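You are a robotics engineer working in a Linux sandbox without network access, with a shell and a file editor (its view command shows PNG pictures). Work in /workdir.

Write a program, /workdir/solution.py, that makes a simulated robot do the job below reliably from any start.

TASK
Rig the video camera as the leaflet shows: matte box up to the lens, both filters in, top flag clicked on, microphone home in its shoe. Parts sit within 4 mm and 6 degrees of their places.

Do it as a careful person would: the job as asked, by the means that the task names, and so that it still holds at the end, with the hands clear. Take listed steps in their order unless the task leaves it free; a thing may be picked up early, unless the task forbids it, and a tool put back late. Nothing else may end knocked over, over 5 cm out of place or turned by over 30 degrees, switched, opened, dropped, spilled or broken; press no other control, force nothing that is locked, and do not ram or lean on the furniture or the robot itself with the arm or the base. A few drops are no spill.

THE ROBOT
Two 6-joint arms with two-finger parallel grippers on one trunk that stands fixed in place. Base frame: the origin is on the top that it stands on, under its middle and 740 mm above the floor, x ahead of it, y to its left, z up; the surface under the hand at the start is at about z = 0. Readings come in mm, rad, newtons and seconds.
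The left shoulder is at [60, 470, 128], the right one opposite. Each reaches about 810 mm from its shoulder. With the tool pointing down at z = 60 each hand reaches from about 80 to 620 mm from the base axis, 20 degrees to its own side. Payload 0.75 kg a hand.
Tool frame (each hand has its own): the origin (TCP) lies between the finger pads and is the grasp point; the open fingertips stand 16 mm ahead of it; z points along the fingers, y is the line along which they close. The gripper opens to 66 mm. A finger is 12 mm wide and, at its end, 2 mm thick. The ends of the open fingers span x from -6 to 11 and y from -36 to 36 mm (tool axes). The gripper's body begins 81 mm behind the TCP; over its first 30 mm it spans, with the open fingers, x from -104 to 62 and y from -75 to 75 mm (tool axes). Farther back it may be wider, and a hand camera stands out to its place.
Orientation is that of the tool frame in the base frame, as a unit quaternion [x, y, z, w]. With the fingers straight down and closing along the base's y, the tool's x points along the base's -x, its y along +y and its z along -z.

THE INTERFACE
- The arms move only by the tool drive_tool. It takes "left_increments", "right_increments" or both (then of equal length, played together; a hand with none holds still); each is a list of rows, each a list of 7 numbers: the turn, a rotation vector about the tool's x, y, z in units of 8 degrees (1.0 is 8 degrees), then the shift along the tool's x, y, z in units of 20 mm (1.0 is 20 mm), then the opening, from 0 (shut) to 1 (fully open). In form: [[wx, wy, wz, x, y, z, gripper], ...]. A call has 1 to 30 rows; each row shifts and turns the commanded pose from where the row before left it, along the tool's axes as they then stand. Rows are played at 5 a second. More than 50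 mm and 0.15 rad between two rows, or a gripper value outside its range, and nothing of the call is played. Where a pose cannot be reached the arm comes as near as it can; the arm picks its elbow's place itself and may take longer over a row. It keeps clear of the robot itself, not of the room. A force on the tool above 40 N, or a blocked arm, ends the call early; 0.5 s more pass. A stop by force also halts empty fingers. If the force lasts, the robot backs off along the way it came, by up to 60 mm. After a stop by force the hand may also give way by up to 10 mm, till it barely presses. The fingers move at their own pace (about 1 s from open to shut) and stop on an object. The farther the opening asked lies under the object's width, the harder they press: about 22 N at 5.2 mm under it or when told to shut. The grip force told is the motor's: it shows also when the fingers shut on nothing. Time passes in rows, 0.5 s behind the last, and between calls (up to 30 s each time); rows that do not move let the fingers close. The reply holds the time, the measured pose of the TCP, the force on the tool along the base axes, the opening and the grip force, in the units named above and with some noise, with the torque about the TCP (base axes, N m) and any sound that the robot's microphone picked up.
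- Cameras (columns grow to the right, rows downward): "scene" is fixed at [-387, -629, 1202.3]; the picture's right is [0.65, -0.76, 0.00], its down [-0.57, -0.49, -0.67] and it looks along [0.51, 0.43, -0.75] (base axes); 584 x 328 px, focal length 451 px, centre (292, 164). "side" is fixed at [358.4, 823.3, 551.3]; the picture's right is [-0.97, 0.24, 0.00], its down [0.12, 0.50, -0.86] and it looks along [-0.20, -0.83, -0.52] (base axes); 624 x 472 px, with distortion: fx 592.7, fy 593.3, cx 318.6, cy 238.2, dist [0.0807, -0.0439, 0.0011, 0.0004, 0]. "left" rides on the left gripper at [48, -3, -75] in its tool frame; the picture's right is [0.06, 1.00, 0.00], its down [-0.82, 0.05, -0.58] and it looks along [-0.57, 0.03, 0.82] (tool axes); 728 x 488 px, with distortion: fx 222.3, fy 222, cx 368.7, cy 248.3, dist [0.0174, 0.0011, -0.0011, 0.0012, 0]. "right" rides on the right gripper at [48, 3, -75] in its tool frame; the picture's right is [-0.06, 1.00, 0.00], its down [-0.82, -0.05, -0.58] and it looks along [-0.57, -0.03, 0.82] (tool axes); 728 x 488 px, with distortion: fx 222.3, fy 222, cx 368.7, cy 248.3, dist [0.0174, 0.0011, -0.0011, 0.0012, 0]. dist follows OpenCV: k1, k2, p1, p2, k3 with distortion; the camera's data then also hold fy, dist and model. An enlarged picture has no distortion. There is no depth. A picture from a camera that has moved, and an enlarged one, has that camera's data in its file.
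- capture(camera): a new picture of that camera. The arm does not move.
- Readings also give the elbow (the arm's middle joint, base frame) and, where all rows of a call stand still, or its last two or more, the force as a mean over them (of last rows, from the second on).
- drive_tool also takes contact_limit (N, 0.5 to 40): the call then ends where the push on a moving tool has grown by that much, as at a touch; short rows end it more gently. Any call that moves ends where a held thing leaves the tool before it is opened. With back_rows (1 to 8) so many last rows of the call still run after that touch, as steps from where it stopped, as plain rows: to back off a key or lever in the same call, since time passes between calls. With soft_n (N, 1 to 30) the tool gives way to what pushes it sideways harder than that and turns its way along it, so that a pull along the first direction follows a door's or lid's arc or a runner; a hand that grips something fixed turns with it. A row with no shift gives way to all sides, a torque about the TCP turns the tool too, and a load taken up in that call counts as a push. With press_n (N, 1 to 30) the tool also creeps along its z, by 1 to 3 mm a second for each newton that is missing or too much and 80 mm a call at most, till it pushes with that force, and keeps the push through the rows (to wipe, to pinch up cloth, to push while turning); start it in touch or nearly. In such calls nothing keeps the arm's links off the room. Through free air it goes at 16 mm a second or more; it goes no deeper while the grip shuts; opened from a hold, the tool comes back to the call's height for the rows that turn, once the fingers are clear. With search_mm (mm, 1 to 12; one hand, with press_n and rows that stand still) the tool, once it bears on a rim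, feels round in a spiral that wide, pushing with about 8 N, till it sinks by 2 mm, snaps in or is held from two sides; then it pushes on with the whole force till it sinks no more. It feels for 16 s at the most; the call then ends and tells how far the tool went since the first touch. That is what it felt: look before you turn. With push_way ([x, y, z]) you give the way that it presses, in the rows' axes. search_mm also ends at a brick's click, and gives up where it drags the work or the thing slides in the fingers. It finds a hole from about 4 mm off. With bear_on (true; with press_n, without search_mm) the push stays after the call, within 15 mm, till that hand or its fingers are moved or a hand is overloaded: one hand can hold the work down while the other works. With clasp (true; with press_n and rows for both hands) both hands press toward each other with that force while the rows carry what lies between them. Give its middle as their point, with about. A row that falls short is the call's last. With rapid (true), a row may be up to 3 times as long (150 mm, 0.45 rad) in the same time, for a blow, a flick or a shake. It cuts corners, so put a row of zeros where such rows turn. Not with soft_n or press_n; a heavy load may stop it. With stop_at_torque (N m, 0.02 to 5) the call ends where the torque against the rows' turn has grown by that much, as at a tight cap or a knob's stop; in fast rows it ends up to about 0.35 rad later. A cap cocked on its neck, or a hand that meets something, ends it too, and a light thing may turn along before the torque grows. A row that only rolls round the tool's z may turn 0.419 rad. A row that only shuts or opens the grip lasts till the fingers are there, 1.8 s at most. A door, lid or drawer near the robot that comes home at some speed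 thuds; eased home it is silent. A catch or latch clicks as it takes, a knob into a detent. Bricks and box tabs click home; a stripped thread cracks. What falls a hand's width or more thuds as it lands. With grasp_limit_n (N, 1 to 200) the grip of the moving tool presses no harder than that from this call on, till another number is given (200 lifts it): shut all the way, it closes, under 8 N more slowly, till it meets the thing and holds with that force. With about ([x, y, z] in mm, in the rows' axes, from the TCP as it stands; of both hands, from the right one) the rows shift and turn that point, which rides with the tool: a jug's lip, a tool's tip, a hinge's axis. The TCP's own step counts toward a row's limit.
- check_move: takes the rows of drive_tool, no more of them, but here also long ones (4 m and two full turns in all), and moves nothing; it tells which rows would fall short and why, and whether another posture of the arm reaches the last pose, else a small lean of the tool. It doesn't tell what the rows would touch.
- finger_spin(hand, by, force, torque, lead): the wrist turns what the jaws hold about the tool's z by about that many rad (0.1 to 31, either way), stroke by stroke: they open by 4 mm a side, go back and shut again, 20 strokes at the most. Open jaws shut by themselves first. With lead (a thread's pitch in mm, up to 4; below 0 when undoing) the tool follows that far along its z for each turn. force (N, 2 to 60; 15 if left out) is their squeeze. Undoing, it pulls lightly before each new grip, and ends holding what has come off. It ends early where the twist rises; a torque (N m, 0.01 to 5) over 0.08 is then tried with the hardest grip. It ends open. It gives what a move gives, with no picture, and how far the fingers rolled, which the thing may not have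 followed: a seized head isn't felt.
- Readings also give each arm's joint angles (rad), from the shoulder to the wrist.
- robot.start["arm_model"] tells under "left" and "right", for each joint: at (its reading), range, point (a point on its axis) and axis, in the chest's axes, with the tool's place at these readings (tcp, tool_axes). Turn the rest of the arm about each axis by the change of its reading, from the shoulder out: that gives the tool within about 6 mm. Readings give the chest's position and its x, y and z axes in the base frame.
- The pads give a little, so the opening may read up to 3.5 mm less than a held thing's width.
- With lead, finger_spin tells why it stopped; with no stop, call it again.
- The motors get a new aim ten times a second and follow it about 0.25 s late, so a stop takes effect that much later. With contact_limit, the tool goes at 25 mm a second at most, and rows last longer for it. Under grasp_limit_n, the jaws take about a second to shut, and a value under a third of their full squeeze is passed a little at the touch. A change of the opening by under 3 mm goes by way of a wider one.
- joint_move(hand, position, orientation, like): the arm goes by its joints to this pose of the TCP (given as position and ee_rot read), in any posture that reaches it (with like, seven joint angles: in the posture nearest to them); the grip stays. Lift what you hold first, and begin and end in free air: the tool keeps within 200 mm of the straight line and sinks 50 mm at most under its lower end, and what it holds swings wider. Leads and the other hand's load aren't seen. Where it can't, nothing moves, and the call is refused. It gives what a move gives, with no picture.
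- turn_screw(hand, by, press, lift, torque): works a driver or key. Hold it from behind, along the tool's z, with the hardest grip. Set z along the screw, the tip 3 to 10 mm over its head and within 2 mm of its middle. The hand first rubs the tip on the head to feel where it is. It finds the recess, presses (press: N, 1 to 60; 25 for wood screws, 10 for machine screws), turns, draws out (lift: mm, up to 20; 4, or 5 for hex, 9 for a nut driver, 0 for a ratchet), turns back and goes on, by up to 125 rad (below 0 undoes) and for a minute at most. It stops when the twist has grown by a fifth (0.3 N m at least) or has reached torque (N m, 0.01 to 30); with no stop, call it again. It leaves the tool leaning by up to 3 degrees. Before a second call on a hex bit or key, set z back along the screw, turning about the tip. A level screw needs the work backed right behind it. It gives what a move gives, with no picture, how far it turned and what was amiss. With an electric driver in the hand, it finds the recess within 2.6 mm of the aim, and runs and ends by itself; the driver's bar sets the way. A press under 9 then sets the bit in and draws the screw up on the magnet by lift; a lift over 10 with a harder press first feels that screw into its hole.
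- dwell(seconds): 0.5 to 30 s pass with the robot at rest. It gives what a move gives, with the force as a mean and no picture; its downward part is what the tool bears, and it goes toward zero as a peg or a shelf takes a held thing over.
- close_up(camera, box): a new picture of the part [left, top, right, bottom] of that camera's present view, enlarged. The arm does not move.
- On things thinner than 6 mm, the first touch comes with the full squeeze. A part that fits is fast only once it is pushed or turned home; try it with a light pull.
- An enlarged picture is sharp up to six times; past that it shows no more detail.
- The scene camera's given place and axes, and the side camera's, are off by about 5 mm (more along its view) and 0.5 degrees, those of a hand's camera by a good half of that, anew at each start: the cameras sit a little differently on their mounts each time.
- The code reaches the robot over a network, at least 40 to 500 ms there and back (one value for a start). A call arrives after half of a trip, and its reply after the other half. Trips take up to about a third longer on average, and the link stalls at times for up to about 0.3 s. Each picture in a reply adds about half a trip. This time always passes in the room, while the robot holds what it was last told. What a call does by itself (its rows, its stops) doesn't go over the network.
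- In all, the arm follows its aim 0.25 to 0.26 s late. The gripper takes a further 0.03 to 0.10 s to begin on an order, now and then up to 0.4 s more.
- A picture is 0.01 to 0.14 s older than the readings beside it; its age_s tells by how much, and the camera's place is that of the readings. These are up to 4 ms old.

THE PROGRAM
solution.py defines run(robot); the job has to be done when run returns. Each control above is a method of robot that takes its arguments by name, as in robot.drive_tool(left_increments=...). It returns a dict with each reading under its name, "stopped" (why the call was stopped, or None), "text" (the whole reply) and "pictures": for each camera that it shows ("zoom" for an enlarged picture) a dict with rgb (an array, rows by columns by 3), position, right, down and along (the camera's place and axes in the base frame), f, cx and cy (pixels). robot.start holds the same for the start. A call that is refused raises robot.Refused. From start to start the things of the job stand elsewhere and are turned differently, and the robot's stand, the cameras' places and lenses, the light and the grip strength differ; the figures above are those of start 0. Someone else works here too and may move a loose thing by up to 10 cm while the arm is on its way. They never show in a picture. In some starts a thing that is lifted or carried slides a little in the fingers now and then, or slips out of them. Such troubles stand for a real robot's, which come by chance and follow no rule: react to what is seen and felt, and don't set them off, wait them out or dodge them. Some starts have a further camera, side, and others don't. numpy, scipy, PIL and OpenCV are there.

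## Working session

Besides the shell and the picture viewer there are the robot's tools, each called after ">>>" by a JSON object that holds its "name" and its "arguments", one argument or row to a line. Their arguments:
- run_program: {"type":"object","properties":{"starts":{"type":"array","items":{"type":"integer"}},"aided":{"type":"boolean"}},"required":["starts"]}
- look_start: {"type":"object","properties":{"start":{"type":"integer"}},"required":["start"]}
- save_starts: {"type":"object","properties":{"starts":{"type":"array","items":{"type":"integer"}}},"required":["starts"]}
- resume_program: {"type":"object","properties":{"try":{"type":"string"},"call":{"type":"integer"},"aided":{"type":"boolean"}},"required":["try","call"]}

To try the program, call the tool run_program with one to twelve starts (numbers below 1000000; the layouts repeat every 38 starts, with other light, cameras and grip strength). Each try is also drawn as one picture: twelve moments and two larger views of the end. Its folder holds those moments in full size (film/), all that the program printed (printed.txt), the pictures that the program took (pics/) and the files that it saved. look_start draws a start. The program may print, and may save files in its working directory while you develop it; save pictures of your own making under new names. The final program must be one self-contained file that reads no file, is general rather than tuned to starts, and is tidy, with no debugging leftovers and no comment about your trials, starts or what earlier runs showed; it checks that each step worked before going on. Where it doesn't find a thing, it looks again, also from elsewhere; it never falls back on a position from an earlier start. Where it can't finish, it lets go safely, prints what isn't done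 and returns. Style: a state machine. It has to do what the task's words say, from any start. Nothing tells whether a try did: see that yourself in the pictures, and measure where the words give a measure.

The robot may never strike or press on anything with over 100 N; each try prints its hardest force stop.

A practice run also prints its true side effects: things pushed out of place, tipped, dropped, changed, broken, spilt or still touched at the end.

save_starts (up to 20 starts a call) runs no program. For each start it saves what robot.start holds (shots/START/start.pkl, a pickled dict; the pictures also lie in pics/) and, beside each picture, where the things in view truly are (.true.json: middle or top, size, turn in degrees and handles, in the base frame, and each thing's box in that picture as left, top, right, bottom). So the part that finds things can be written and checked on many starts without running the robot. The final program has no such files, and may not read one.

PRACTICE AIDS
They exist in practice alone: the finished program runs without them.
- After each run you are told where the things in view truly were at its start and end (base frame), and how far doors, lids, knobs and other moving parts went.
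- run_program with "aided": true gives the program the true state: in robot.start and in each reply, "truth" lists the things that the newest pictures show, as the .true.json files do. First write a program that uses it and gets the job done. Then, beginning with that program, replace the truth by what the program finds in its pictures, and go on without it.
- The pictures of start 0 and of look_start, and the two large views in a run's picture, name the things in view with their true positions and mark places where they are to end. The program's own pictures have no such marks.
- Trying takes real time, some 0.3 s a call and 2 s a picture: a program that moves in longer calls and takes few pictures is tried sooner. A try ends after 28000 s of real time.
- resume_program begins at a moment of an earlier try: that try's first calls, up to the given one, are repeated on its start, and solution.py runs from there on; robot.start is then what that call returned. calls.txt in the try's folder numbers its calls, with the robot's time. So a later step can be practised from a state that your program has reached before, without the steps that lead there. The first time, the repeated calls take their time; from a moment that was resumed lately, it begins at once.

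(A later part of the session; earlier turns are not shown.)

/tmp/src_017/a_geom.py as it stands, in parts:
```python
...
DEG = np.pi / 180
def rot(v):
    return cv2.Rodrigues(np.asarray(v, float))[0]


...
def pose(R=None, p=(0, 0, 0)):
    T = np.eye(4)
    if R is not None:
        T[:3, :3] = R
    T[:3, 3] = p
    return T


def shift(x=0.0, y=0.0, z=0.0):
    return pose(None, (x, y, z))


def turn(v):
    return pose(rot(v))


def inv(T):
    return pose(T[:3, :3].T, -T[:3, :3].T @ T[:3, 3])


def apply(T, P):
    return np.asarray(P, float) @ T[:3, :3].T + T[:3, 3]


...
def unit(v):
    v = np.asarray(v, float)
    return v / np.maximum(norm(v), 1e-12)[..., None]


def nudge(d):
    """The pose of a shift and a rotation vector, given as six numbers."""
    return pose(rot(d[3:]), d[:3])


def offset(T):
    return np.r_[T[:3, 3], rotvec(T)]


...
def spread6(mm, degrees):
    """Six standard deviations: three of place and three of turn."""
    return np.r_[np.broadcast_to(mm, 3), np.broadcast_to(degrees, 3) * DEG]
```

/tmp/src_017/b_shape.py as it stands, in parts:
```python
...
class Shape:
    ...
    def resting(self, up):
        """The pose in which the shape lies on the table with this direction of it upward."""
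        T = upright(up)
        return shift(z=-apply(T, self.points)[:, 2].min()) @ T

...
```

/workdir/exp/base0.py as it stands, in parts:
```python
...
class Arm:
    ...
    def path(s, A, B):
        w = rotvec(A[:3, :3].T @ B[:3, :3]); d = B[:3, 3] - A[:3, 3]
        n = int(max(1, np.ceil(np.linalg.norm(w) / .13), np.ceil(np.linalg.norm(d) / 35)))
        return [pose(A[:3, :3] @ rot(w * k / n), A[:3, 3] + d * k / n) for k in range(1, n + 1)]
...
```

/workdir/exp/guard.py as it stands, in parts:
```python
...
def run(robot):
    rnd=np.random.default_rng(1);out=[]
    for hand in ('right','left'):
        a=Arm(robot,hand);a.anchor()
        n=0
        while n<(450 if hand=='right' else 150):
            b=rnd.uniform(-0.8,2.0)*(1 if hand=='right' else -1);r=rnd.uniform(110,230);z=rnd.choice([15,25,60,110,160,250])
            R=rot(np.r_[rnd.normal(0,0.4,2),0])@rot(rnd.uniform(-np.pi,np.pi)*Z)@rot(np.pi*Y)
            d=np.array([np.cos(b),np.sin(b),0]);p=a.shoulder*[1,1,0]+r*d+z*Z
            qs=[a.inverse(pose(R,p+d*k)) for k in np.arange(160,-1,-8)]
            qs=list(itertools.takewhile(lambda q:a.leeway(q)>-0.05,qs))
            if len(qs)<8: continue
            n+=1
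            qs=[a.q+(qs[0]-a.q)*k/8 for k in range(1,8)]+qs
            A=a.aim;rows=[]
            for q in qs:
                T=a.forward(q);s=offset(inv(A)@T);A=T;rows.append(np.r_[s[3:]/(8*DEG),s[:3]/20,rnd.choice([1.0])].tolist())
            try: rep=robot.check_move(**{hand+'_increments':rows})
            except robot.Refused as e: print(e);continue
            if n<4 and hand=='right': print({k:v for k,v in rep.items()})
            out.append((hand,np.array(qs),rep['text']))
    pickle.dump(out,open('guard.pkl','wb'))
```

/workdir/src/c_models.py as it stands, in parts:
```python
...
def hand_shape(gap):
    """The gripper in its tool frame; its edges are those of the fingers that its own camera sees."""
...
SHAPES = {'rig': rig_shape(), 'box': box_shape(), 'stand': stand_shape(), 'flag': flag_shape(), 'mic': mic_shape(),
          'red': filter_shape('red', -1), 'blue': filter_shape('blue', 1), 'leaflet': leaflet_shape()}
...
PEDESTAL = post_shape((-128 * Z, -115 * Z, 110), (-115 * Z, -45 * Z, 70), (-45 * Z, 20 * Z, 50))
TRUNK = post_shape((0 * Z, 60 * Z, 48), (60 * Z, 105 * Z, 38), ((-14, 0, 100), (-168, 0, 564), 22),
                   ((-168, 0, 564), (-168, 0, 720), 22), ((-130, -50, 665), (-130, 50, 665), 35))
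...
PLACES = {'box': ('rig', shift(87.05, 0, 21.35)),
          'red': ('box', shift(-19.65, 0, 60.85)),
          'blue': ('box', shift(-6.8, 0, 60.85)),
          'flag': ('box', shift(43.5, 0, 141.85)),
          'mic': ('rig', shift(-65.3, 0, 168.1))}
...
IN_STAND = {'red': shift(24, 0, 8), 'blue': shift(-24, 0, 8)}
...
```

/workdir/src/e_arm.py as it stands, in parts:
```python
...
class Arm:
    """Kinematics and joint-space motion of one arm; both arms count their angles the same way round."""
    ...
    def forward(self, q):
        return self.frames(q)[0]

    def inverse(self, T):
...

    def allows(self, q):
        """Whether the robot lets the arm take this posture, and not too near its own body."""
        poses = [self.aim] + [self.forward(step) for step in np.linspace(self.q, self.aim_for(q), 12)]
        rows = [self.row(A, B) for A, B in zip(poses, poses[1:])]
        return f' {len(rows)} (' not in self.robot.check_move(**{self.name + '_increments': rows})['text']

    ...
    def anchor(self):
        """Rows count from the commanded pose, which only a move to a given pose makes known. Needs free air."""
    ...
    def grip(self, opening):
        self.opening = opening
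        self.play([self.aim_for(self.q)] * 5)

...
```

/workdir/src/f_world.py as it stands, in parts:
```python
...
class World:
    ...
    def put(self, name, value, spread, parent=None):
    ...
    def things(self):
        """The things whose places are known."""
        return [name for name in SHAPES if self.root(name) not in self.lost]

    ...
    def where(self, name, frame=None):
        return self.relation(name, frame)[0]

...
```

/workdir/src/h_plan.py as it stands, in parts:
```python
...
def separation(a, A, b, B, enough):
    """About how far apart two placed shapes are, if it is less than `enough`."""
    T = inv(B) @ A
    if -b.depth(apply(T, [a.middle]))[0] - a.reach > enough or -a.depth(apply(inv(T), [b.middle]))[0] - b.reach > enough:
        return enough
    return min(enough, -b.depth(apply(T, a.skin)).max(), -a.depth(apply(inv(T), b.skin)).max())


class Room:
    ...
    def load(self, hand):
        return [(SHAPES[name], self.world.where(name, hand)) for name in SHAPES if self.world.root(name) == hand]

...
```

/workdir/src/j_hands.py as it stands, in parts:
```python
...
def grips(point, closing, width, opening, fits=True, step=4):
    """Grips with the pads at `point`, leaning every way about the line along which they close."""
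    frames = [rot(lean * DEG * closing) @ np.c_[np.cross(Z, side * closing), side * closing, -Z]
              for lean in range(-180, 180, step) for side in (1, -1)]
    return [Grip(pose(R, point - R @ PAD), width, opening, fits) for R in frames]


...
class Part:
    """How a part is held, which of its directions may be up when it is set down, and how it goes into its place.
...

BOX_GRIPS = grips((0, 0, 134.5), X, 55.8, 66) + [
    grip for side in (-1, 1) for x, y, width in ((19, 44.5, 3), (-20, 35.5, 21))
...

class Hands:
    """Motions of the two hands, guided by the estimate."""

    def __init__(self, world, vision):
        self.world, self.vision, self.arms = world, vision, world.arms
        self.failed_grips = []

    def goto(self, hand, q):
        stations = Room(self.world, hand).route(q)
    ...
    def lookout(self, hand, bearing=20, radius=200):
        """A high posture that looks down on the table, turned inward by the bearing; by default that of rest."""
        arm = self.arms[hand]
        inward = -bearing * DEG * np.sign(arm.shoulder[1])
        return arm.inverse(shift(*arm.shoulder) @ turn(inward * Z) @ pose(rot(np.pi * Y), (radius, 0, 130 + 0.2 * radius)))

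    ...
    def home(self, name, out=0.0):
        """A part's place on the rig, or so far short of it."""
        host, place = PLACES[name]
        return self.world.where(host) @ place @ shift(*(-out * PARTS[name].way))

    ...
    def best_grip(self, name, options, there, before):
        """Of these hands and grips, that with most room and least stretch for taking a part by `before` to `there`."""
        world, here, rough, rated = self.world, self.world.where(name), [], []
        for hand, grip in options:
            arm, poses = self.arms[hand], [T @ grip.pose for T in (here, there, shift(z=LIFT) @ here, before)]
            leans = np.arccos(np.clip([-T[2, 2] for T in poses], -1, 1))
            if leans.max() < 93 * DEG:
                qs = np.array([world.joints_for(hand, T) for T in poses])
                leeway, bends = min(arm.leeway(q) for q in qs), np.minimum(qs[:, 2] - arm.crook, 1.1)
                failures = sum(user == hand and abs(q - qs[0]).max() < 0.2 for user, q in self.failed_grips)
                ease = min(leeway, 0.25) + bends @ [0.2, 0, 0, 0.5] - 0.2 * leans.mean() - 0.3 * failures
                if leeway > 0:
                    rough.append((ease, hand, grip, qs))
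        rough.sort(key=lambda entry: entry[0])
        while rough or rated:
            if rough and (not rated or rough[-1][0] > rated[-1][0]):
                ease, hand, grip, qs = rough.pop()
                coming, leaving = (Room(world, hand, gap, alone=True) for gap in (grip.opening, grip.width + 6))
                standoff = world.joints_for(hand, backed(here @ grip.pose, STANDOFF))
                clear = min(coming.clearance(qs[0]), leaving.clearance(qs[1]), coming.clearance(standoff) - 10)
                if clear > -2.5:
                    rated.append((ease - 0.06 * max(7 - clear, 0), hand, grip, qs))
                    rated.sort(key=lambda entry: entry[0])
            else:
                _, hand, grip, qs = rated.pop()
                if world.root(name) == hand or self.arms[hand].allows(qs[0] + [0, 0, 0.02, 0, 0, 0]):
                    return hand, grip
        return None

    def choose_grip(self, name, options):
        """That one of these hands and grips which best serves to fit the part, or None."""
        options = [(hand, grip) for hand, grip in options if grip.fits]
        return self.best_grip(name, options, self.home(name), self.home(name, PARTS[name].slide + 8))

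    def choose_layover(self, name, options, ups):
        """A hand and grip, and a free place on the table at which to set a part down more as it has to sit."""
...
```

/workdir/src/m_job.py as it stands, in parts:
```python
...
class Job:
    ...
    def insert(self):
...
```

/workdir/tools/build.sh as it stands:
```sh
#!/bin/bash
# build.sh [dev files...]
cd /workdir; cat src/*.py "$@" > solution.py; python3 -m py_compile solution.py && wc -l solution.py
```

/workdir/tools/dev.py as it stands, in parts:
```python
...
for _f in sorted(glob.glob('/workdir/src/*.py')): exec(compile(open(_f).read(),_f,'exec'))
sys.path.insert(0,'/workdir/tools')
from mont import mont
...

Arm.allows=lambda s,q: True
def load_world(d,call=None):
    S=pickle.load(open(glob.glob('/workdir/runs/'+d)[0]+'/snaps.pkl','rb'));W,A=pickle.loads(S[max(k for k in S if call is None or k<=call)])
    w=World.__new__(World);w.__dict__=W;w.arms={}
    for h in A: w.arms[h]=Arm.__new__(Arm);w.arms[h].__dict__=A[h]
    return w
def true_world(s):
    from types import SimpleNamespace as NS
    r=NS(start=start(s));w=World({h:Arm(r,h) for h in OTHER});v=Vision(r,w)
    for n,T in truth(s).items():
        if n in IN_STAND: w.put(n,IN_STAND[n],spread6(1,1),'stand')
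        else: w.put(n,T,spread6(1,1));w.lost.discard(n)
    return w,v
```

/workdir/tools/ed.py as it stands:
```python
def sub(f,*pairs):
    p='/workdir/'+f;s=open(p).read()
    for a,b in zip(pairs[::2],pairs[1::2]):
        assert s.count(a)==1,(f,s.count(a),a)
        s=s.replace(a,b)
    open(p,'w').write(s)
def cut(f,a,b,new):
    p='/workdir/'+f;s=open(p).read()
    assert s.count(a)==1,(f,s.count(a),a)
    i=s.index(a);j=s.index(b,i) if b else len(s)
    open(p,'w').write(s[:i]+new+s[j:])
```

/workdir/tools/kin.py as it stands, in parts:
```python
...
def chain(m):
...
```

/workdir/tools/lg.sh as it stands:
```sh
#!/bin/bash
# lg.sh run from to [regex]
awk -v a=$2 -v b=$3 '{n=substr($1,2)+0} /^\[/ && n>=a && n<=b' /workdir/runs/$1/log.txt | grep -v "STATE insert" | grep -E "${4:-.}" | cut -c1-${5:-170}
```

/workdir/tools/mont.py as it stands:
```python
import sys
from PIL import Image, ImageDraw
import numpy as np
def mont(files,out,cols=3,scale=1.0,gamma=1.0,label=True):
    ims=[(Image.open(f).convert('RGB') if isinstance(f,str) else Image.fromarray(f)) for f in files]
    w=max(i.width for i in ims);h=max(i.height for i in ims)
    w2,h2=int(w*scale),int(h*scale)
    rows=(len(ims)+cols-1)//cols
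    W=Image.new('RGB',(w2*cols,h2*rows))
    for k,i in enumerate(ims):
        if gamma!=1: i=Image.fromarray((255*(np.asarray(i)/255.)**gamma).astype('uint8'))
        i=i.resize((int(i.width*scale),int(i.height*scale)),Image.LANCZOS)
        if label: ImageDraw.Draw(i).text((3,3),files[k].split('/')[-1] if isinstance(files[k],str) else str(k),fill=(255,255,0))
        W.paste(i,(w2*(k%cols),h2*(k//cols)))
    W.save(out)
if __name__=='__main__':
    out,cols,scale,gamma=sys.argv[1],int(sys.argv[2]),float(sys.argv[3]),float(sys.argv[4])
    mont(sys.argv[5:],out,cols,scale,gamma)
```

```bash
cd /workdir; cat > /tmp/a.py <<'E'
import sys;sys.path.insert(0,'/workdir/tools')
from dev import *
for s in (62,69,48,49):
    S,calls,fits=pickle.load(open(f'/workdir/runs/022_start{s}/log.pkl','rb'))
    for i,c in enumerate(calls):
        if c[0]=='check_move':
            w=load_world(f'022_start{s}',i);h=list(c[1])[0].split('_')[0];arm=w.arms[h];T=arm.forward(Hands(w,None).lookout(h))
            for r in list(c[1].values())[0]: T=T@nudge(np.r_[np.array(r[3:6])*20,np.array(r[:3])*8*DEG])
            q=arm.inverse(T);sh=hand_shape(66);ped=(PEDESTAL,shift(*arm.shoulder))
            d=separation(sh,T,*ped,60)
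            if d<60: print(s,i+1,h,T[:3,3].round(),T[:3,2].round(2),T[:3,0].round(1),'%.0f'%d,c[2]['text'][:150].replace('\n',' | '))
E
python3 /tmp/a.py; cat exp/guard.py; grep -h "STATE" runs/022_start62/log.txt | grep flag | grep -v insert | cut -c1-100
```

```text
62 244 right [ 150. -340.   10.] [ 0.21 -0.05 -0.98] [ 1.  -0.1  0.2] 4 right hand would fall short: row 12 (row 12: the arm would meet the robot's body; short by 28.0 mm and 0.244 rad; no clear posture reaches the last po
62 245 right [ 149. -338.   11.] [ 0.14 -0.04 -0.99] [ 1.  -0.1  0.1] 6 right hand would fall short: row 12 (row 12: the arm would meet the robot's body; short by 26.0 mm and 0.227 rad; no clear posture reaches the last po
62 246 right [ 157. -339.   12.] [ 0.21 -0.05 -0.98] [-1.   0.1 -0.2] 5 right hand would fall short: row 11, 12 (row 11: the arm would meet the robot's body; short by 5.0 mm and 0.0 rad; no clear posture reaches the last p
62 247 right [ 158. -341.   12.] [ 0.29 -0.05 -0.96] [-0.9  0.1 -0.3] 4 right hand would fall short: row 11, 12 (row 11: the arm would meet the robot's body; short by 8.0 mm and 0.017 rad; no clear posture reaches the last
62 248 right [ 151. -342.   10.] [ 0.29 -0.06 -0.96] [ 0.9 -0.1  0.3] 1 right hand would fall short: row 11, 12 (row 11: the arm would meet the robot's body; short by 3.0 mm and 0.035 rad; no clear posture reaches the last
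62 249 right [ 149. -336.   12.] [ 0.07 -0.03 -1.  ] [ 1.  -0.1  0.1] 8 right hand would fall short: row 12 (row 12: the arm would meet the robot's body; short by 22.0 mm and 0.192 rad; no clear posture reaches the last po
62 250 right [ 156. -337.   13.] [ 0.14 -0.04 -0.99] [-1.   0.1 -0.1] 7 right hand would fall short: row 12 (row 12: the arm would meet the robot's body; short by 27.0 mm and 0.035 rad; no clear posture reaches the last po
62 251 right [ 149. -334.   13.] [-0.01 -0.02 -1.  ] [ 1.  -0.1 -0. ] 10 right hand would fall short: row 12 (row 12: the arm would meet the robot's body; short by 18.0 mm and 0.157 rad; no clear posture reaches the last po
62 252 right [ 156. -335.   13.] [ 0.07 -0.03 -1.  ] [-1.   0.1 -0.1] 8 right hand would fall short: row 12 (row 12: the arm would meet the robot's body; short by 23.0 mm and 0.035 rad; no clear posture reaches the last po
62 253 right [ 159. -343.   12.] [ 0.36 -0.06 -0.93] [-0.9  0.1 -0.4] 1 right hand would fall short: row 11, 12 (row 11: the arm would meet the robot's body; short by 12.0 mm and 0.017 rad; no clear posture reaches the las
62 254 right [ 149. -332.   15.] [-0.08 -0.01 -1.  ] [ 1.  -0.1 -0.1] 12 right hand would fall short: row 12 (row 12: the arm would meet the robot's body; short by 15.0 mm and 0.122 rad; no clear posture reaches the last po
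62 255 right [ 156. -333.   14.] [-0.01 -0.02 -1.  ] [-1.   0.1  0. ] 10 right hand would fall short: row 12 (row 12: the arm would meet the robot's body; short by 17.0 mm and 0.035 rad; no clear posture reaches the last po
62 256 right [ 153. -343.    9.] [ 0.36 -0.06 -0.93] [ 0.9 -0.1  0.4] -0 right hand would fall short: row 11, 12 (row 11: the arm would meet the robot's body; short by 7.0 mm and 0.07 rad; no clear posture reaches the last 
62 257 right [ 156. -331.   15.] [-0.08 -0.01 -1.  ] [-1.   0.1  0.1] 12 right hand would fall short: row 12 (row 12: the arm would meet the robot's body; short by 11.0 mm and 0.017 rad; no clear posture reaches the last po
62 258 right [ 160. -344.   12.] [ 0.43 -0.07 -0.9 ] [-0.9  0.1 -0.4] -1 right hand would fall short: row 11, 12 (row 11: the arm would meet the robot's body; short by 15.0 mm and 0.035 rad; no clear posture reaches the las
62 259 right [ 161. -345.   12.] [ 0.5  -0.07 -0.86] [-0.9  0.1 -0.5] -2 right hand would fall short: row 11, 12 (row 11: the arm would meet the robot's body; short by 17.0 mm and 0.052 rad; no clear posture reaches the las
62 260 right [ 150. -330.   16.] [-0.15 -0.   -0.99] [ 1.  -0.1 -0.1] 14 right hand would fall short: row 12 (row 12: the arm would meet the robot's body; short by 10.0 mm and 0.087 rad; no clear posture reaches the last po
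62 261 right [ 154. -344.    9.] [ 0.43 -0.07 -0.9 ] [ 0.9 -0.1  0.4] -2 right hand would fall short: row 11, 12 (row 11: the arm would meet the robot's body; short by 9.0 mm and 0.087 rad; no clear posture reaches the last
62 262 right [ 157. -330.   15.] [-0.15 -0.   -0.99] [-1.   0.1  0.1] 14 right hand would fall short: row 12 (row 12: the arm would meet the robot's body; short by 6.0 mm and 0.017 rad; no clear posture reaches the last pos
62 263 right [ 155. -346.    9.] [ 0.5  -0.07 -0.86] [ 0.9 -0.1  0.5] -5 right hand would fall short: row 11, 12 (row 11: the arm would meet the robot's body; short by 12.0 mm and 0.122 rad; no clear posture reaches the las
62 264 right [ 162. -346.   13.] [ 0.57 -0.07 -0.82] [-0.8  0.1 -0.6] -4 right hand would fall short: row 11, 12 (row 11: the arm would meet the robot's body; short by 20.0 mm and 0.07 rad; no clear posture reaches the last
62 265 right [ 162. -347.   14.] [ 0.63 -0.08 -0.77] [-0.8  0.1 -0.6] -5 right hand would fall short: row 11, 12 (row 11: the arm would meet the robot's body; short by 22.0 mm and 0.087 rad; no clear posture reaches the las
62 266 right [ 150. -328.   17.] [-0.22  0.01 -0.98] [ 1.  -0.1 -0.2] 16 right hand would fall short: row 12 (row 12: the arm would meet the robot's body; short by 4.0 mm and 0.035 rad; no clear posture reaches the last pos
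62 267 right [ 156. -347.    9.] [ 0.57 -0.08 -0.82] [ 0.8 -0.1  0.6] -7 right hand would fall short: row 11, 12 (row 11: the arm would meet the robot's body; short by 17.0 mm and 0.175 rad; no clear posture reaches the las
62 268 right [ 149. -332.   15.] [-0.08 -0.01 -1.  ] [ 1.  -0.1 -0.1] 12 right hand would fall short: row 12 (row 12: the arm would meet the robot's body; short by 15.0 mm and 0.122 rad; no clear posture reaches the last po
62 269 right [ 150. -330.   16.] [-0.15 -0.   -0.99] [ 1.  -0.1 -0.1] 14 right hand would fall short: row 12 (row 12: the arm would meet the robot's body; short by 10.0 mm and 0.087 rad; no clear posture reaches the last po
62 270 right [ 149. -334.   13.] [-0.01 -0.02 -1.  ] [ 1.  -0.1 -0. ] 10 right hand would fall short: row 12 (row 12: the arm would meet the robot's body; short by 18.0 mm and 0.157 rad; no clear posture reaches the last po
62 271 right [ 149. -336.   12.] [ 0.07 -0.03 -1.  ] [ 1.  -0.1  0.1] 8 right hand would fall short: row 12 (row 12: the arm would meet the robot's body; short by 22.0 mm and 0.192 rad; no clear posture reaches the last po
62 272 right [ 150. -328.   17.] [-0.22  0.01 -0.98] [ 1.  -0.1 -0.2] 16 right hand would fall short: row 12 (row 12: the arm would meet the robot's body; short by 4.0 mm and 0.035 rad; no clear posture reaches the last pos
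62 273 right [ 149. -338.   11.] [ 0.14 -0.04 -0.99] [ 1.  -0.1  0.1] 6 right hand would fall short: row 12 (row 12: the arm would meet the robot's body; short by 26.0 mm and 0.227 rad; no clear posture reaches the last po
62 274 right [ 150. -340.   10.] [ 0.21 -0.05 -0.98] [ 1.  -0.1  0.2] 4 right hand would fall short: row 12 (row 12: the arm would meet the robot's body; short by 28.0 mm and 0.244 rad; no clear posture reaches the last po
62 275 right [ 151. -327.   18.] [-0.28  0.01 -0.96] [ 0.9 -0.1 -0.3] 18 every row is in reach
69 215 right [ 129. -328.   15.] [ 0.04  0.04 -1.  ] [0.9 0.3 0. ] 15 right hand would fall short: row 12 (row 12: the arm would meet the robot's body; short by 29.0 mm and 0.279 rad; no clear posture reaches the last po
69 216 right [ 129. -325.   16.] [-0.03  0.02 -1.  ] [ 0.9  0.3 -0. ] 17 right hand would fall short: row 12 (row 12: the arm would meet the robot's body; short by 21.0 mm and 0.209 rad; no clear posture reaches the last po
69 217 right [ 135. -327.   15.] [ 0.11  0.06 -0.99] [-0.9 -0.3 -0.1] 12 right hand would fall short: row 12 (row 12: the arm would meet the robot's body; short by 20.0 mm and 0.017 rad; no clear posture reaches the last po
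69 218 right [ 135. -324.   16.] [ 0.04  0.05 -1.  ] [-0.9 -0.3 -0.1] 15 right hand would fall short: row 12 (row 12: the arm would meet the robot's body; short by 13.0 mm and 0.0 rad; no clear posture reaches the last pose
69 219 right [ 129. -323.   17.] [-0.1   0.01 -1.  ] [ 0.9  0.3 -0.1] 18 right hand would fall short: row 12 (row 12: the arm would meet the robot's body; short by 12.0 mm and 0.122 rad; no clear posture reaches the last po
69 220 right [ 135. -322.   17.] [-0.03  0.03 -1.  ] [-0.9 -0.3  0. ] 17 right hand would fall short: row 12 (row 12: the arm would meet the robot's body; short by 5.0 mm and 0.0 rad; no clear posture reaches the last pose 
69 221 right [ 136. -329.   14.] [ 0.18  0.08 -0.98] [-0.9 -0.3 -0.2] 10 right hand would fall short: row 12 (row 12: the arm would meet the robot's body; short by 27.0 mm and 0.035 rad; no clear posture reaches the last po
69 222 right [ 136. -319.   18.] [-0.09  0.01 -1.  ] [-0.9 -0.3  0.1] 19 every row is in reach
69 231 right [ 114. -242.   13.] [ 0.18  0.07 -0.98] [0.9 0.4 0.2] 42 every row is in reach
69 301 left [238. 398.  32.] [ 0.04 -0.   -1.  ] [ 0. -1.  0.] 34 every row is in reach
48 220 right [  37. -278.   17.] [ 0.03 -0.   -1.  ] [0.8 0.6 0. ] 34 every row is in reach
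49 241 right [ 197. -365.   15.] [ 0.06 -0.13 -0.99] [-0.5  0.9 -0.1] 16 right hand would fall short: row 12 (row 12: the arm would meet the robot's body; short by 3.0 mm and 0.017 rad; no clear posture reaches the last pos
49 242 right [ 197. -366.   15.] [ 0.03 -0.07 -1.  ] [-0.5  0.9 -0.1] 16 right hand would fall short: row 12 (row 12: the arm would meet the robot's body; short by 4.0 mm and 0.017 rad; no clear posture reaches the last pos
49 243 right [ 197. -366.   14.] [-0.01 -0.02 -1.  ] [-0.5  0.9 -0. ] 15 right hand would fall short: row 12 (row 12: the arm would meet the robot's body; short by 4.0 mm and 0.017 rad; no clear posture reaches the last pos
49 244 right [ 197. -365.   15.] [ 0.1  -0.19 -0.98] [-0.5  0.9 -0.2] 16 right hand would fall short: row 12 (row 12: the arm would meet the robot's body; short by 3.0 mm and 0.017 rad; no clear posture reaches the last pos
49 245 right [ 196. -364.   16.] [ 0.13 -0.25 -0.96] [-0.5  0.8 -0.3] 16 every row is in reach


import pickle,re
def run(robot):
    rnd=np.random.default_rng(1);out=[]
    for hand in ('right','left'):
        a=Arm(robot,hand);a.anchor()
        n=0
        while n<(450 if hand=='right' else 150):
            b=rnd.uniform(-0.8,2.0)*(1 if hand=='right' else -1);r=rnd.uniform(110,230);z=rnd.choice([15,25,60,110,160,250])
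            R=rot(np.r_[rnd.normal(0,0.4,2),0])@rot(rnd.uniform(-np.pi,np.pi)*Z)@rot(np.pi*Y)
            d=np.array([np.cos(b),np.sin(b),0]);p=a.shoulder*[1,1,0]+r*d+z*Z
            qs=[a.inverse(pose(R,p+d*k)) for k in np.arange(160,-1,-8)]
            qs=list(itertools.takewhile(lambda q:a.leeway(q)>-0.05,qs))
            if len(qs)<8: continue
            n+=1
            qs=[a.q+(qs[0]-a.q)*k/8 for k in range(1,8)]+qs
            A=a.aim;rows=[]
            for q in qs:
                T=a.forward(q);s=offset(inv(A)@T);A=T;rows.append(np.r_[s[3:]/(8*DEG),s[:3]/20,rnd.choice([1.0])].tolist())
            try: rep=robot.check_move(**{hand+'_increments':rows})
            except robot.Refused as e: print(e);continue
            if n<4 and hand=='right': print({k:v for k,v in rep.items()})
            out.append((hand,np.array(qs),rep['text']))
    pickle.dump(out,open('guard.pkl','wb'))
[242 435s] STATE plan flag
[275 440s] STATE approach flag
[281 458s] STATE grasp flag
[283 460s] STATE lift flag right gap 41.50 (0.4 -0.2 -0.8 | -0.4 0.2 -0.3)
[285 465s] STATE set_down flag right gap 41.50 (0.3 0.0 -0.5 | -0.1 0.1 0.1)
[291 488s] STATE choose flag
[291 488s] STATE plan flag
[293 492s] STATE approach flag
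[300 508s] STATE grasp flag
[302 509s] STATE lift flag right gap 41.50 (0.0 -0.0 -0.0 | -0.2 -0.1 -0.4)
[304 514s] STATE carry flag right gap 41.50 (-0.0 -0.0 0.0 | -0.2 -0.1 -0.4)
[311 522s] STATE observe flag right gap 41.50 (-0.3 -0.0 0.6 | -0.2 -0.7 -0.4)
[326 551s] STATE seat flag right gap 41.50 (-0.2 -0.0 0.4 | -0.3 -0.6 -0.3)
[334 562s] STATE release flag right gap 41.50 (-0.2 -0.0 0.2 | -0.4 -0.5 -0.4)
[338 568s] STATE check_box flag
[342 580s] STATE choose flag
```

```bash
cd /workdir; cat > exp/guard2.py <<'E'


import re
def run(robot):
    a=Arm(robot,'right');a.anchor()
    def least(b,yaw,lean,z,op):
        d=np.array([np.cos(b*DEG),np.sin(b*DEG),0]);R=rot(b*DEG*Z)@rot(lean*DEG*Y)@rot(yaw*DEG*Z)@rot(np.pi*Y)
        rs=np.arange(190,103,-4);qs=[a.inverse(pose(R,a.shoulder*[1,1,0]+r*d+z*Z)) for r in rs]
        qs=[a.q+(qs[0]-a.q)*k/8 for k in range(1,8)]+qs
        A=a.aim;rows=[]
        for q in qs:
            T=a.forward(q);s=offset(inv(A)@T);A=T;rows.append(np.r_[s[3:]/(8*DEG),s[:3]/20,op].tolist())
        t=robot.check_move(right_increments=rows)['text'];m=re.search(r'short: row (\d+)',t)
        return '%d%s'%(rs[max(int(m[1])-9,0)],'' if 'body' in t else '*') if m else '<106'
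    for lean in (0,20,35):
        for z in (16,24):
            print('lean',lean,'z',z,*[f'yaw{yaw}: '+'/'.join(least(55,yaw,lean,z,op) for op in (1,.4,0))+';' for yaw in (0,45,90,160)])
    print([least(b,0,20,16,.4) for b in range(-30,121,15)])
    a.grip(26)
    print([least(55,yaw,20,16,.4) for yaw in (0,45,90,160)])
E
tools/build.sh exp/guard2.py
```

```text
2085 solution.py
```

>>> {"name": "run_program", "arguments": {
  "starts": [33],
  "aided": true
}}

```text
start 33: the program ran to its end; ended at 26 s after 89 calls; force stops 0; side effects: none; picture: runs/023_start33/film.png
truly, at the start (base frame, mm): matte box middle [145.0, -162.0, 75.0], turned -142.0 degrees; red filter middle [500.0, 295.0, 61.0], turned -105.0 degrees; blue filter middle [512.0, 342.0, 61.0], turned -105.0 degrees; orange microphone middle [305.0, 261.0, 22.0], turned -157.0 degrees; top flag middle [136.0, -325.0, 8.0], turned 112.0 degrees; video camera middle [318.0, 70.0, 88.0], turned -90.0 degrees; filter stand middle [506.0, 318.0, 15.0], turned -105.0 degrees; leaflet middle [523.0, 2.0, 133.0], turned -89.0 degrees
truly, at the end (base frame, mm): matte box middle [145.0, -162.0, 75.0], turned -142.0 degrees; red filter middle [500.0, 295.0, 61.0], turned -105.0 degrees; blue filter middle [512.0, 342.0, 61.0], turned -105.0 degrees; orange microphone middle [305.0, 261.0, 22.0], turned -157.0 degrees; top flag middle [136.0, -325.0, 8.0], turned 112.0 degrees; video camera middle [318.0, 70.0, 88.0], turned -90.0 degrees; filter stand middle [506.0, 318.0, 15.0], turned -105.0 degrees; leaflet middle [523.0, 2.0, 133.0], turned -89.0 degrees
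lean 0 z 16 yaw0: 138/138/138; yaw45: 162/162/162; yaw90: 174/174/174; yaw160: 162/162/162;
lean 0 z 24 yaw0: 138/138/138; yaw45: 162/162/162; yaw90: 174/174/174; yaw160: 154/154/154;
lean 20 z 16 yaw0: 122/122/122; yaw45: 146/146/146; yaw90: 158/158/158; yaw160: 134/134/134;
lean 20 z 24 yaw0: 122/122/122; yaw45: 142/142/142; yaw90: 158/158/158; yaw160: 134/134/134;
lean 35 z 16 yaw0: 118/118/118; yaw45: 134/134/134; yaw90: 150/150/150; yaw160: 126/126/126;
lean 35 z 24 yaw0: 122/122/122; yaw45: 138/138/138; yaw90: 150/150/150; yaw160: 130/130/130;
['118', '122', '118', '122', '118', '122', '122', '114', '118', '118', '118']
['126', '138', '138', '134']
```

```bash
cd /workdir; grep -n "SIMSLIP" runs/021_start24/log.txt | head; n=$(grep -m1 SIMSLIP runs/021_start24/log.txt | sed 's/\[\([0-9]*\).*/\1/'); tools/lg.sh 021_start24 $n $((n+32)) . 200 | head -70
```

```text
129:[102 216s] SIMSLIP red [ 3.51 -0.96] 0.00
[102 216s] SIMSLIP red [ 3.51 -0.96] 0.00
[102 216s] STATE recover red left gap 0.00 (0.6 0.1 -0.4 | -0.0 0.0 0.1)
[105 223s]   fit left stand q0.66 n234 s0 (0.6 -1.1 0.2 | -0.2 -0.0 -0.5) 
[105 223s]   fit left red q0.67 n50 s42 (-0.4 0.5 -38.3 | 0.1 -3.6 -3.8) 
[105 223s]   fit left red q0.54 n146 s33 (-4.4 2.9 34.0 | -1.6 -2.1 0.4) 
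[105 223s]   fit left red q0.61 n127 s25 (-4.8 8.6 24.5 | -5.7 -2.4 -0.4) 
[105 223s]   fit left red q0.61 n138 s11 (-5.4 3.6 16.2 | -2.3 -2.5 -0.1) 
[105 223s]   fit left red q0.61 n138 s4 (-5.6 4.0 5.6 | -2.0 -2.6 -0.1) 
[105 223s]   fit left red q0.61 n138 s4 (-6.7 5.1 1.2 | -2.4 -2.8 -0.1) 
[105 223s]   fit left red q0.63 n120 s9 (-6.6 9.6 -11.6 | -4.6 -2.8 -0.4) 
[107 223s] EXAM left red [519. 295.  53.] 9 0.97,0.75,0.56:22/178 0.95,0.69,0.45:56/180 0.93,0.65,0.50:89/178 0.92,0.71,0.73:14/180
[107 223s] STATE survey red
[109 232s]   fit left rig q0.84 n353 s1 (0.2 1.9 0.2 | 0.1 -0.0 -0.0) 
[110 232s]   fit left rig q0.77 n252 s2 (0.8 0.1 -0.7 | 0.3 -0.2 -0.1) 
[110 232s]   fit left stand q0.87 n152 s0 (-0.2 -0.0 0.3 | 0.1 0.1 0.1) 
[110 232s]   fit left mic q0.86 n67 s1 (-0.3 -0.1 -0.4 | -0.0 -0.1 -0.1) 
[110 232s]   fit left red q0.50 n66 s11 (-0.9 28.4 -10.9 | -38.7 -1.3 -0.8) 
[110 232s]   fit left blue q0.62 n51 s13 (-1.0 -0.2 -0.0 | 0.0 0.9 -1.4) 
[111 232s]   fit right rig q0.94 n43 s0 (0.2 -1.1 -0.8 | -0.1 -0.0 -0.0) 
[112 232s]   fit right rig q0.73 n22 s1 (-0.0 1.0 0.2 | 0.2 0.0 -0.2) 
[112 232s]   fit right flag q0.96 n151 s1 (-0.5 0.1 -1.1 | 0.2 0.1 0.1) 
[112 232s] STATE choose red
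[112 232s] STATE plan red
[112 232s] SETBACK there is no way to grip the red filter and set it down better
[112 232s] STATE recover red
[112 232s] STATE survey red
[114 232s] EXAM scene red [518. 298.  53.] 7 0.86,0.75,0.62:20/176 0.83,0.73,0.51:41/163 0.83,0.71,0.45:43/175 0.75,0.87,0.92:45/80
[115 232s]   fit left rig q0.84 n347 s0 (0.2 0.1 -0.0 | -0.1 0.0 -0.0) 
[116 232s]   fit left rig q0.77 n242 s2 (0.6 0.4 -0.5 | 0.4 -0.2 -0.1) 
[116 232s]   fit left stand q0.89 n149 s0 (0.1 -0.3 0.3 | 0.1 0.1 0.1) 
[116 232s]   fit left mic q0.86 n67 s0 (-0.1 0.0 -0.2 | -0.0 -0.1 -0.0) 
[116 232s]   fit left red q0.78 n115 s36 (-15.2 1.6 3.4 | 2.0 11.6 5.7) 
[116 232s]   fit left red q0.77 n88 s7 (-13.2 -1.9 0.6 | 0.3 11.1 5.5) WIDE
[116 232s]   fit left blue q0.58 n44 s12 (-0.9 0.6 0.2 | -0.2 1.0 -1.3) 
[117 232s]   fit right rig q0.94 n41 s0 (-0.1 -0.1 -0.0 | -0.0 0.0 -0.1) 
[118 232s]   fit right rig q0.74 n21 s1 (0.1 1.0 0.0 | 0.2 0.0 -0.1) 
[118 232s]   fit right flag q0.96 n151 s1 (-0.1 -0.1 -0.8 | 0.2 0.0 -0.0) 
[118 232s] STATE choose red
[118 232s] STATE plan red
[119 232s] STATE approach red
[121 246s]   fit left red q0.79 n387 s1 (-1.2 -1.3 0.3 | -0.5 -0.1 -0.2) 
[123 250s]   fit left red q0.66 n97 s3 (-0.5 -1.2 -0.9 | 0.1 -0.1 0.1) 
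[125 255s]   fit left red q0.65 n61 s0 (0.0 0.1 0.0 | 0.1 0.2 0.2) 
[126 258s]  trim (-1.1 1.3 0.2 | -0.4 -0.1 0.2) 1 (0.4 -0.2 0.3 | -0.1 -0.3 0.1)
[126 258s] STATE grasp red
[128 259s]   fit left red q0.45 n61 s2 (-1.1 2.1 1.6 | 4.1 3.3 -1.8) 
[132 259s]   fit left red q0.23 n187 s33 (23.8 -18.6 -0.2 | -16.7 -30.5 10.1) 
[132 259s]   fit scene red q0.63 n98 s15 (28.4 8.6 2.0 | 10.6 -7.5 0.7) 
[132 259s]   fit side red q0.22 n330 s18 (4.3 -4.5 5.3 | -2.6 1.3 0.1) 
[132 259s]   fit left red q0.36 n139 s81 (46.3 -20.0 9.0 | -15.3 -18.2 -10.1) 
[132 259s]   fit scene red q0.48 n133 s4 (-3.5 5.2 7.5 | 9.2 -1.9 -1.4) 
[132 259s]   fit side red q0.53 n216 s21 (40.9 -7.3 -4.4 | 0.9 -21.6 1.1) 
[132 259s]   fit left red q0.27 n133 s36 (15.5 -12.8 -4.4 | -20.7 -30.4 -4.8) 
[132 259s]   fit scene red q0.65 n187 s112 (55.5 -0.4 43.5 | 10.5 -25.8 -10.0) 
[132 259s]   fit side red q0.46 n180 s70 (28.3 5.3 17.2 | -0.0 0.1 8.0) 
[132 259s]   fit left red q0.38 n81 s21 (36.7 -3.9 -6.8 | -5.6 -32.9 -2.8) 
[132 259s]   fit scene red q0.84 n160 s115 (48.1 -1.0 37.6 | 7.5 -44.5 -13.6) 
[132 259s]   fit side red q0.83 n189 s91 (-9.0 3.4 4.1 | -2.2 -11.5 17.6) 
[132 259s]   fit left red q0.55 n51 s45 (-3.3 0.1 3.3 | -0.3 -37.1 1.3) 
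[132 259s]   fit scene red q0.84 n169 s52 (42.0 -0.2 21.5 | 6.7 -21.9 -15.9) 
[132 259s]   fit side red q0.83 n326 s180 (-11.9 -6.4 -5.1 | -1.2 -21.8 16.6) 
[132 259s]   fit left red q0.99 n29 s15 (10.8 -0.3 -10.6 | -1.7 -28.4 0.6) 
[132 259s]   fit scene red q0.89 n163 s14 (26.9 1.3 9.8 | 0.9 -23.5 -0.9) 
[132 259s]   fit side red q0.85 n342 s11 (-7.6 -3.4 -2.2 | -1.1 -8.3 2.0) 
[132 259s]   fit left red q0.88 n56 s53 (-13.4 3.3 29.2 | -4.4 -13.3 0.5) 
[132 259s]   fit scene red q0.91 n163 s4 (17.9 1.1 4.1 | 0.4 -12.4 -1.5) 
[132 259s]   fit side red q0.85 n342 s6 (-8.8 -3.1 -1.0 | -0.5 -3.1 2.6) 
[132 259s]   fit left red q0.55 n28 s5 (-13.6 -0.2 1.9 | -0.7 -2.9 1.2) 
[132 259s]   fit scene red q0.90 n169 s1 (6.3 1.2 1.0 | 0.4 1.6 -0.6) 
[132 259s]   fit side red q0.85 n342 s3 (-8.5 -2.9 -0.7 | -0.5 -1.6 1.8) 
```

```bash
cd /workdir; cp -r src /tmp/src_022; PYTHONPATH=tools python3 - <<'E'
from ed import *
sub('src/e_arm.py','''    def allows(self, q):
        """Whether the robot lets the arm take this posture, and not too near its own body."""
''','''    def allows(self, q, opening):
        """Whether the robot lets the arm take this posture with the fingers so far open, its own body being near."""
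        if abs(self.gap - opening) > 2:
            self.grip(opening)
''')
cut('src/j_hands.py','BOX_GRIPS = grips(','class Hands:','''def filter_part(side):
    rims = [(21 * side, 96), (-20 * side, 75), (0, 6), *itertools.product((-32, 32), (10, 40, 70))]
    pinches = [grip for y, z in rims for grip in grips((0, y, z), X, 8, 24, False, 15)]
    return Part(grips((0, 21 * side, 96.5), Y, 26, 42) + pinches, [Z, X, -X], -Z, 81, (0, 0, 0), 7,
                37 * side * Y, -3 * side * DEG * X)


BOX_GRIPS = grips((0, 0, 134.5), X, 55.8, 66) + [
    grip for side in (-1, 1) for x, y, width in ((19, 44.5, 3), (-20, 35.5, 21))
    for grip in grips((x, y * side, 100), Y, width, width + 18, False, 10)]
FLAG_GRIPS = grips((-26.5, 0, 7.5), Y, 41.8, 58) + [
    grip for y in (-13, 0, 13) for grip in grips((-26.5, y, 10), X, 18, 32, False, 6)]
MIC_GRIPS = [grip._replace(pose=shift(z=30) @ turn(roll * DEG * X) @ grip.pose)
             for roll in range(-105, 106, 15) for grip in grips((-10, 0, -5), Y, 23.1, 42, step=6)]
PARTS = {'box': Part(BOX_GRIPS, [Z, Y, -Y], -X, 65.95, (-27.95, 0, 15.85), 6),
         'red': filter_part(-1),
         'blue': filter_part(1),
         'flag': Part(FLAG_GRIPS, [Z, X], -Z, 8.15, (-26.5, 0, 0), 3),
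         'mic': Part(MIC_GRIPS, [Z], X, 30, (17.9, 0, 1.7), 5)}


''')
sub('src/j_hands.py','allows(qs[0] + [0, 0, 0.02, 0, 0, 0])','allows(qs[0] + [0, 0, 0.02, 0, 0, 0], grip.opening)')
sub('tools/dev.py','lambda s,q: True','lambda s,*q: True')
E
cat > tools/chain.py <<'E'
# chain.py name seed n : offline regrasp chains from random fallen poses
import sys;sys.path.insert(0,'/workdir/tools')
from dev import *
name=sys.argv[1];rnd=np.random.default_rng(int(sys.argv[2]))
def desc(T): 
    u=T[2,:3];k=abs(u).argmax();m=apply(T,SHAPES[name].middle)
    return '%s%s(%.0f,%.0f,%.0f)'%('+-'[int(u[k]<0)],'XYZ'[k],*m)
def fall(w):
    sh=SHAPES[name];others=[(SHAPES[n],w.where(n)) for n in w.things() if n!=name]+[(TRUNK,np.eye(4))]+[(PEDESTAL,shift(*a.shoulder)) for a in w.arms.values()]
    H=Hands(w,None)
    while 1:
        s=rnd.uniform()**2;p=(1-s)*w.where(name)[:2,3]+s*H.home(name)[:2,3]+rnd.normal(0,50,2)
        ups={'red':[X,-X],'blue':[X,-X],'flag':[Z,unit([-.26,0,-1]),-Z],'mic':[unit([0,1,.1]),unit([0,-1,.1]),Z],'box':[X,-X,Y,-Y,Z]}[name]
        T=turn(rnd.uniform(0,7)*Z)@sh.resting(ups[rnd.integers(len(ups))]);T=shift(*(p-apply(T,sh.middle)[:2]))@T
        if all(separation(sh,T,*o,5)>0 for o in others): return T
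        if name in IN_STAND:
            S=w.where('stand');l=apply(inv(S),[*p,0]);k=abs(l[:2]).argmax();out=S[:3,k]*np.sign(l[k])
            if abs(l[k])<50: T=shift(z=30)@T
            else:
                P=apply(T,sh.points);foot=P[(P@out).argmax()]*[1,1,0]
                for a in range(0,80,2):
                    U=shift(*foot)@turn(a*DEG*np.cross(Z,out))@shift(*-foot)@T
                    if separation(sh,U,SHAPES['stand'],S,5)>0: break
                T=U
            if all(separation(sh,T,*o,5)>-.2 for o in others): return T
ok=0
for i in range(int(sys.argv[3])):
    s=int(rnd.integers(38));w,v=true_world(s);H=Hands(w,v)
    for h,a in w.arms.items(): a.q=H.lookout(h)
    for n in PARTS:
        if n==name: break
        w.put(n,PLACES[n][1],spread6(1,1),PLACES[n][0])
    T=fall(w);w.put(name,T,spread6(1,1));o=[desc(T)];t=time.time()
    opts=list(itertools.product(w.arms,PARTS[name].grips))
    for k in range(4):
        c=H.choose_grip(name,opts)
        if c: o.append('FIT %s lean%.0f'%(c[0][0],np.arccos(-c[1].pose[2,2])/DEG));ok+=1;break
        try: c,T=H.choose_layover(name,opts,PARTS[name].ups)
        except Setback: o.append('NOWAY');break
        o.append('%s%.0f>'%(c[0][0],c[1].width)+desc(T));w.put(name,T,spread6(1,1))
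    print(i,s,*o,'%.0fs'%(time.time()-t),flush=True)
print(ok)
E
(python3 tools/chain.py red 0 25 > /tmp/r.txt &  python3 tools/chain.py blue 1 25 > /tmp/b.txt; wait); cat /tmp/r.txt /tmp/b.txt
```

```text
0 32 -X(459,86,34) l26>-X(231,188,4) l26>+Z(240,240,53) FIT l lean52 1s
1 24 -X(479,256,31) FIT l lean56 0s
2 18 -X(210,-134,4) NOWAY 1s
3 27 +X(425,124,23) l26>+Z(180,300,53) FIT l lean44 1s
4 9 -X(506,265,24) FIT l lean60 0s
5 25 -X(538,274,34) NOWAY 1s
6 9 -X(405,240,25) FIT l lean56 0s
7 10 +X(444,93,20) FIT r lean68 0s
8 24 +X(336,263,4) l26>+X(309,352,4) l26>+Z(240,300,53) FIT l lean36 1s
9 31 -X(531,213,32) l26>-X(111,188,4) r26>+Z(240,-240,53) FIT r lean36 1s
10 10 -X(377,119,34) r26>+Z(300,-360,53) FIT r lean0 1s
11 6 -X(324,310,28) l26>-X(171,308,4) FIT l lean60 1s
12 7 -X(469,303,31) l26>+Z(120,180,53) FIT r lean44 1s
13 36 +X(369,255,34) l26>+Z(240,480,53) FIT l lean40 1s
14 34 -X(220,371,30) l26>-X(471,308,4) FIT l lean60 1s
15 33 +X(455,447,4) l26>+Z(180,360,53) FIT l lean28 1s
16 37 +X(402,320,34) l26>+X(207,406,4) l26>+Z(180,360,53) FIT l lean28 4s
17 0 +X(177,-128,4) FIT r lean72 0s
18 16 -X(246,149,4) FIT l lean48 0s
19 3 +X(462,68,4) l26>+Z(300,420,53) FIT l lean56 1s
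20 0 +X(255,300,23) l26>+Z(120,360,53) FIT l lean12 1s
21 37 +X(379,305,30) l8>+Z(120,300,53) FIT l lean32 1s
22 23 -X(401,339,34) FIT l lean44 0s
23 23 -X(429,314,34) l26>+Z(240,420,53) FIT l lean36 1s
24 23 -X(320,277,20) l26>+Z(240,420,53) FIT l lean36 1s
23
0 17 +X(335,134,31) l26>+Z(120,300,53) FIT l lean40 1s
1 1 +X(421,86,4) l26>+X(129,232,4) l26>+Z(240,420,53) FIT l lean48 1s
2 11 -X(347,201,28) FIT l lean44 0s
3 9 -X(410,242,24) l26>-X(231,368,4) FIT l lean60 1s
4 33 +X(517,278,34) l26>+Z(120,240,53) FIT r lean56 0s
5 30 -X(436,227,26) FIT l lean64 0s
6 7 +X(446,66,4) l26>+X(129,292,4) l26>+Z(420,420,53) FIT l lean48 1s
7 1 -X(489,191,24) l26>+Z(300,420,53) FIT l lean48 1s
8 11 -X(345,151,23) FIT l lean44 0s
9 9 +X(283,278,4) l26>+X(249,472,4) l26>+Z(240,420,53) FIT l lean48 1s
10 27 -X(319,155,34) FIT l lean60 0s
11 28 -X(400,220,34) l26>+Z(180,240,53) FIT r lean56 1s
12 21 +X(521,119,4) FIT r lean32 0s
13 15 +X(333,215,34) l26>+Z(180,300,53) FIT l lean44 1s
14 33 +X(506,361,34) l26>+X(129,292,4) l26>+Z(180,360,53) FIT l lean48 3s
15 34 -X(218,255,23) NOWAY 1s
16 8 -X(270,267,27) FIT l lean56 0s
17 36 +X(362,279,34) l26>+Z(180,420,53) FIT l lean44 1s
18 18 -X(98,-154,4) r26>+Z(120,-420,53) r8>+Z(120,-420,53) r8>+Z(120,-420,53) r8>+Z(120,-420,53) 3s
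19 7 +X(459,200,34) l26>+Z(420,420,53) FIT l lean48 1s
20 14 -X(344,226,34) l26>-X(111,308,4) l26>+Z(240,420,53) FIT l lean48 3s
21 28 -X(309,229,23) l26>+Z(180,240,53) FIT r lean56 1s
22 36 -X(297,379,22) FIT l lean52 0s
23 34 -X(266,324,34) FIT l lean60 0s
24 30 +X(376,126,34) l26>+Z(120,300,53) FIT r lean64 1s
23
```

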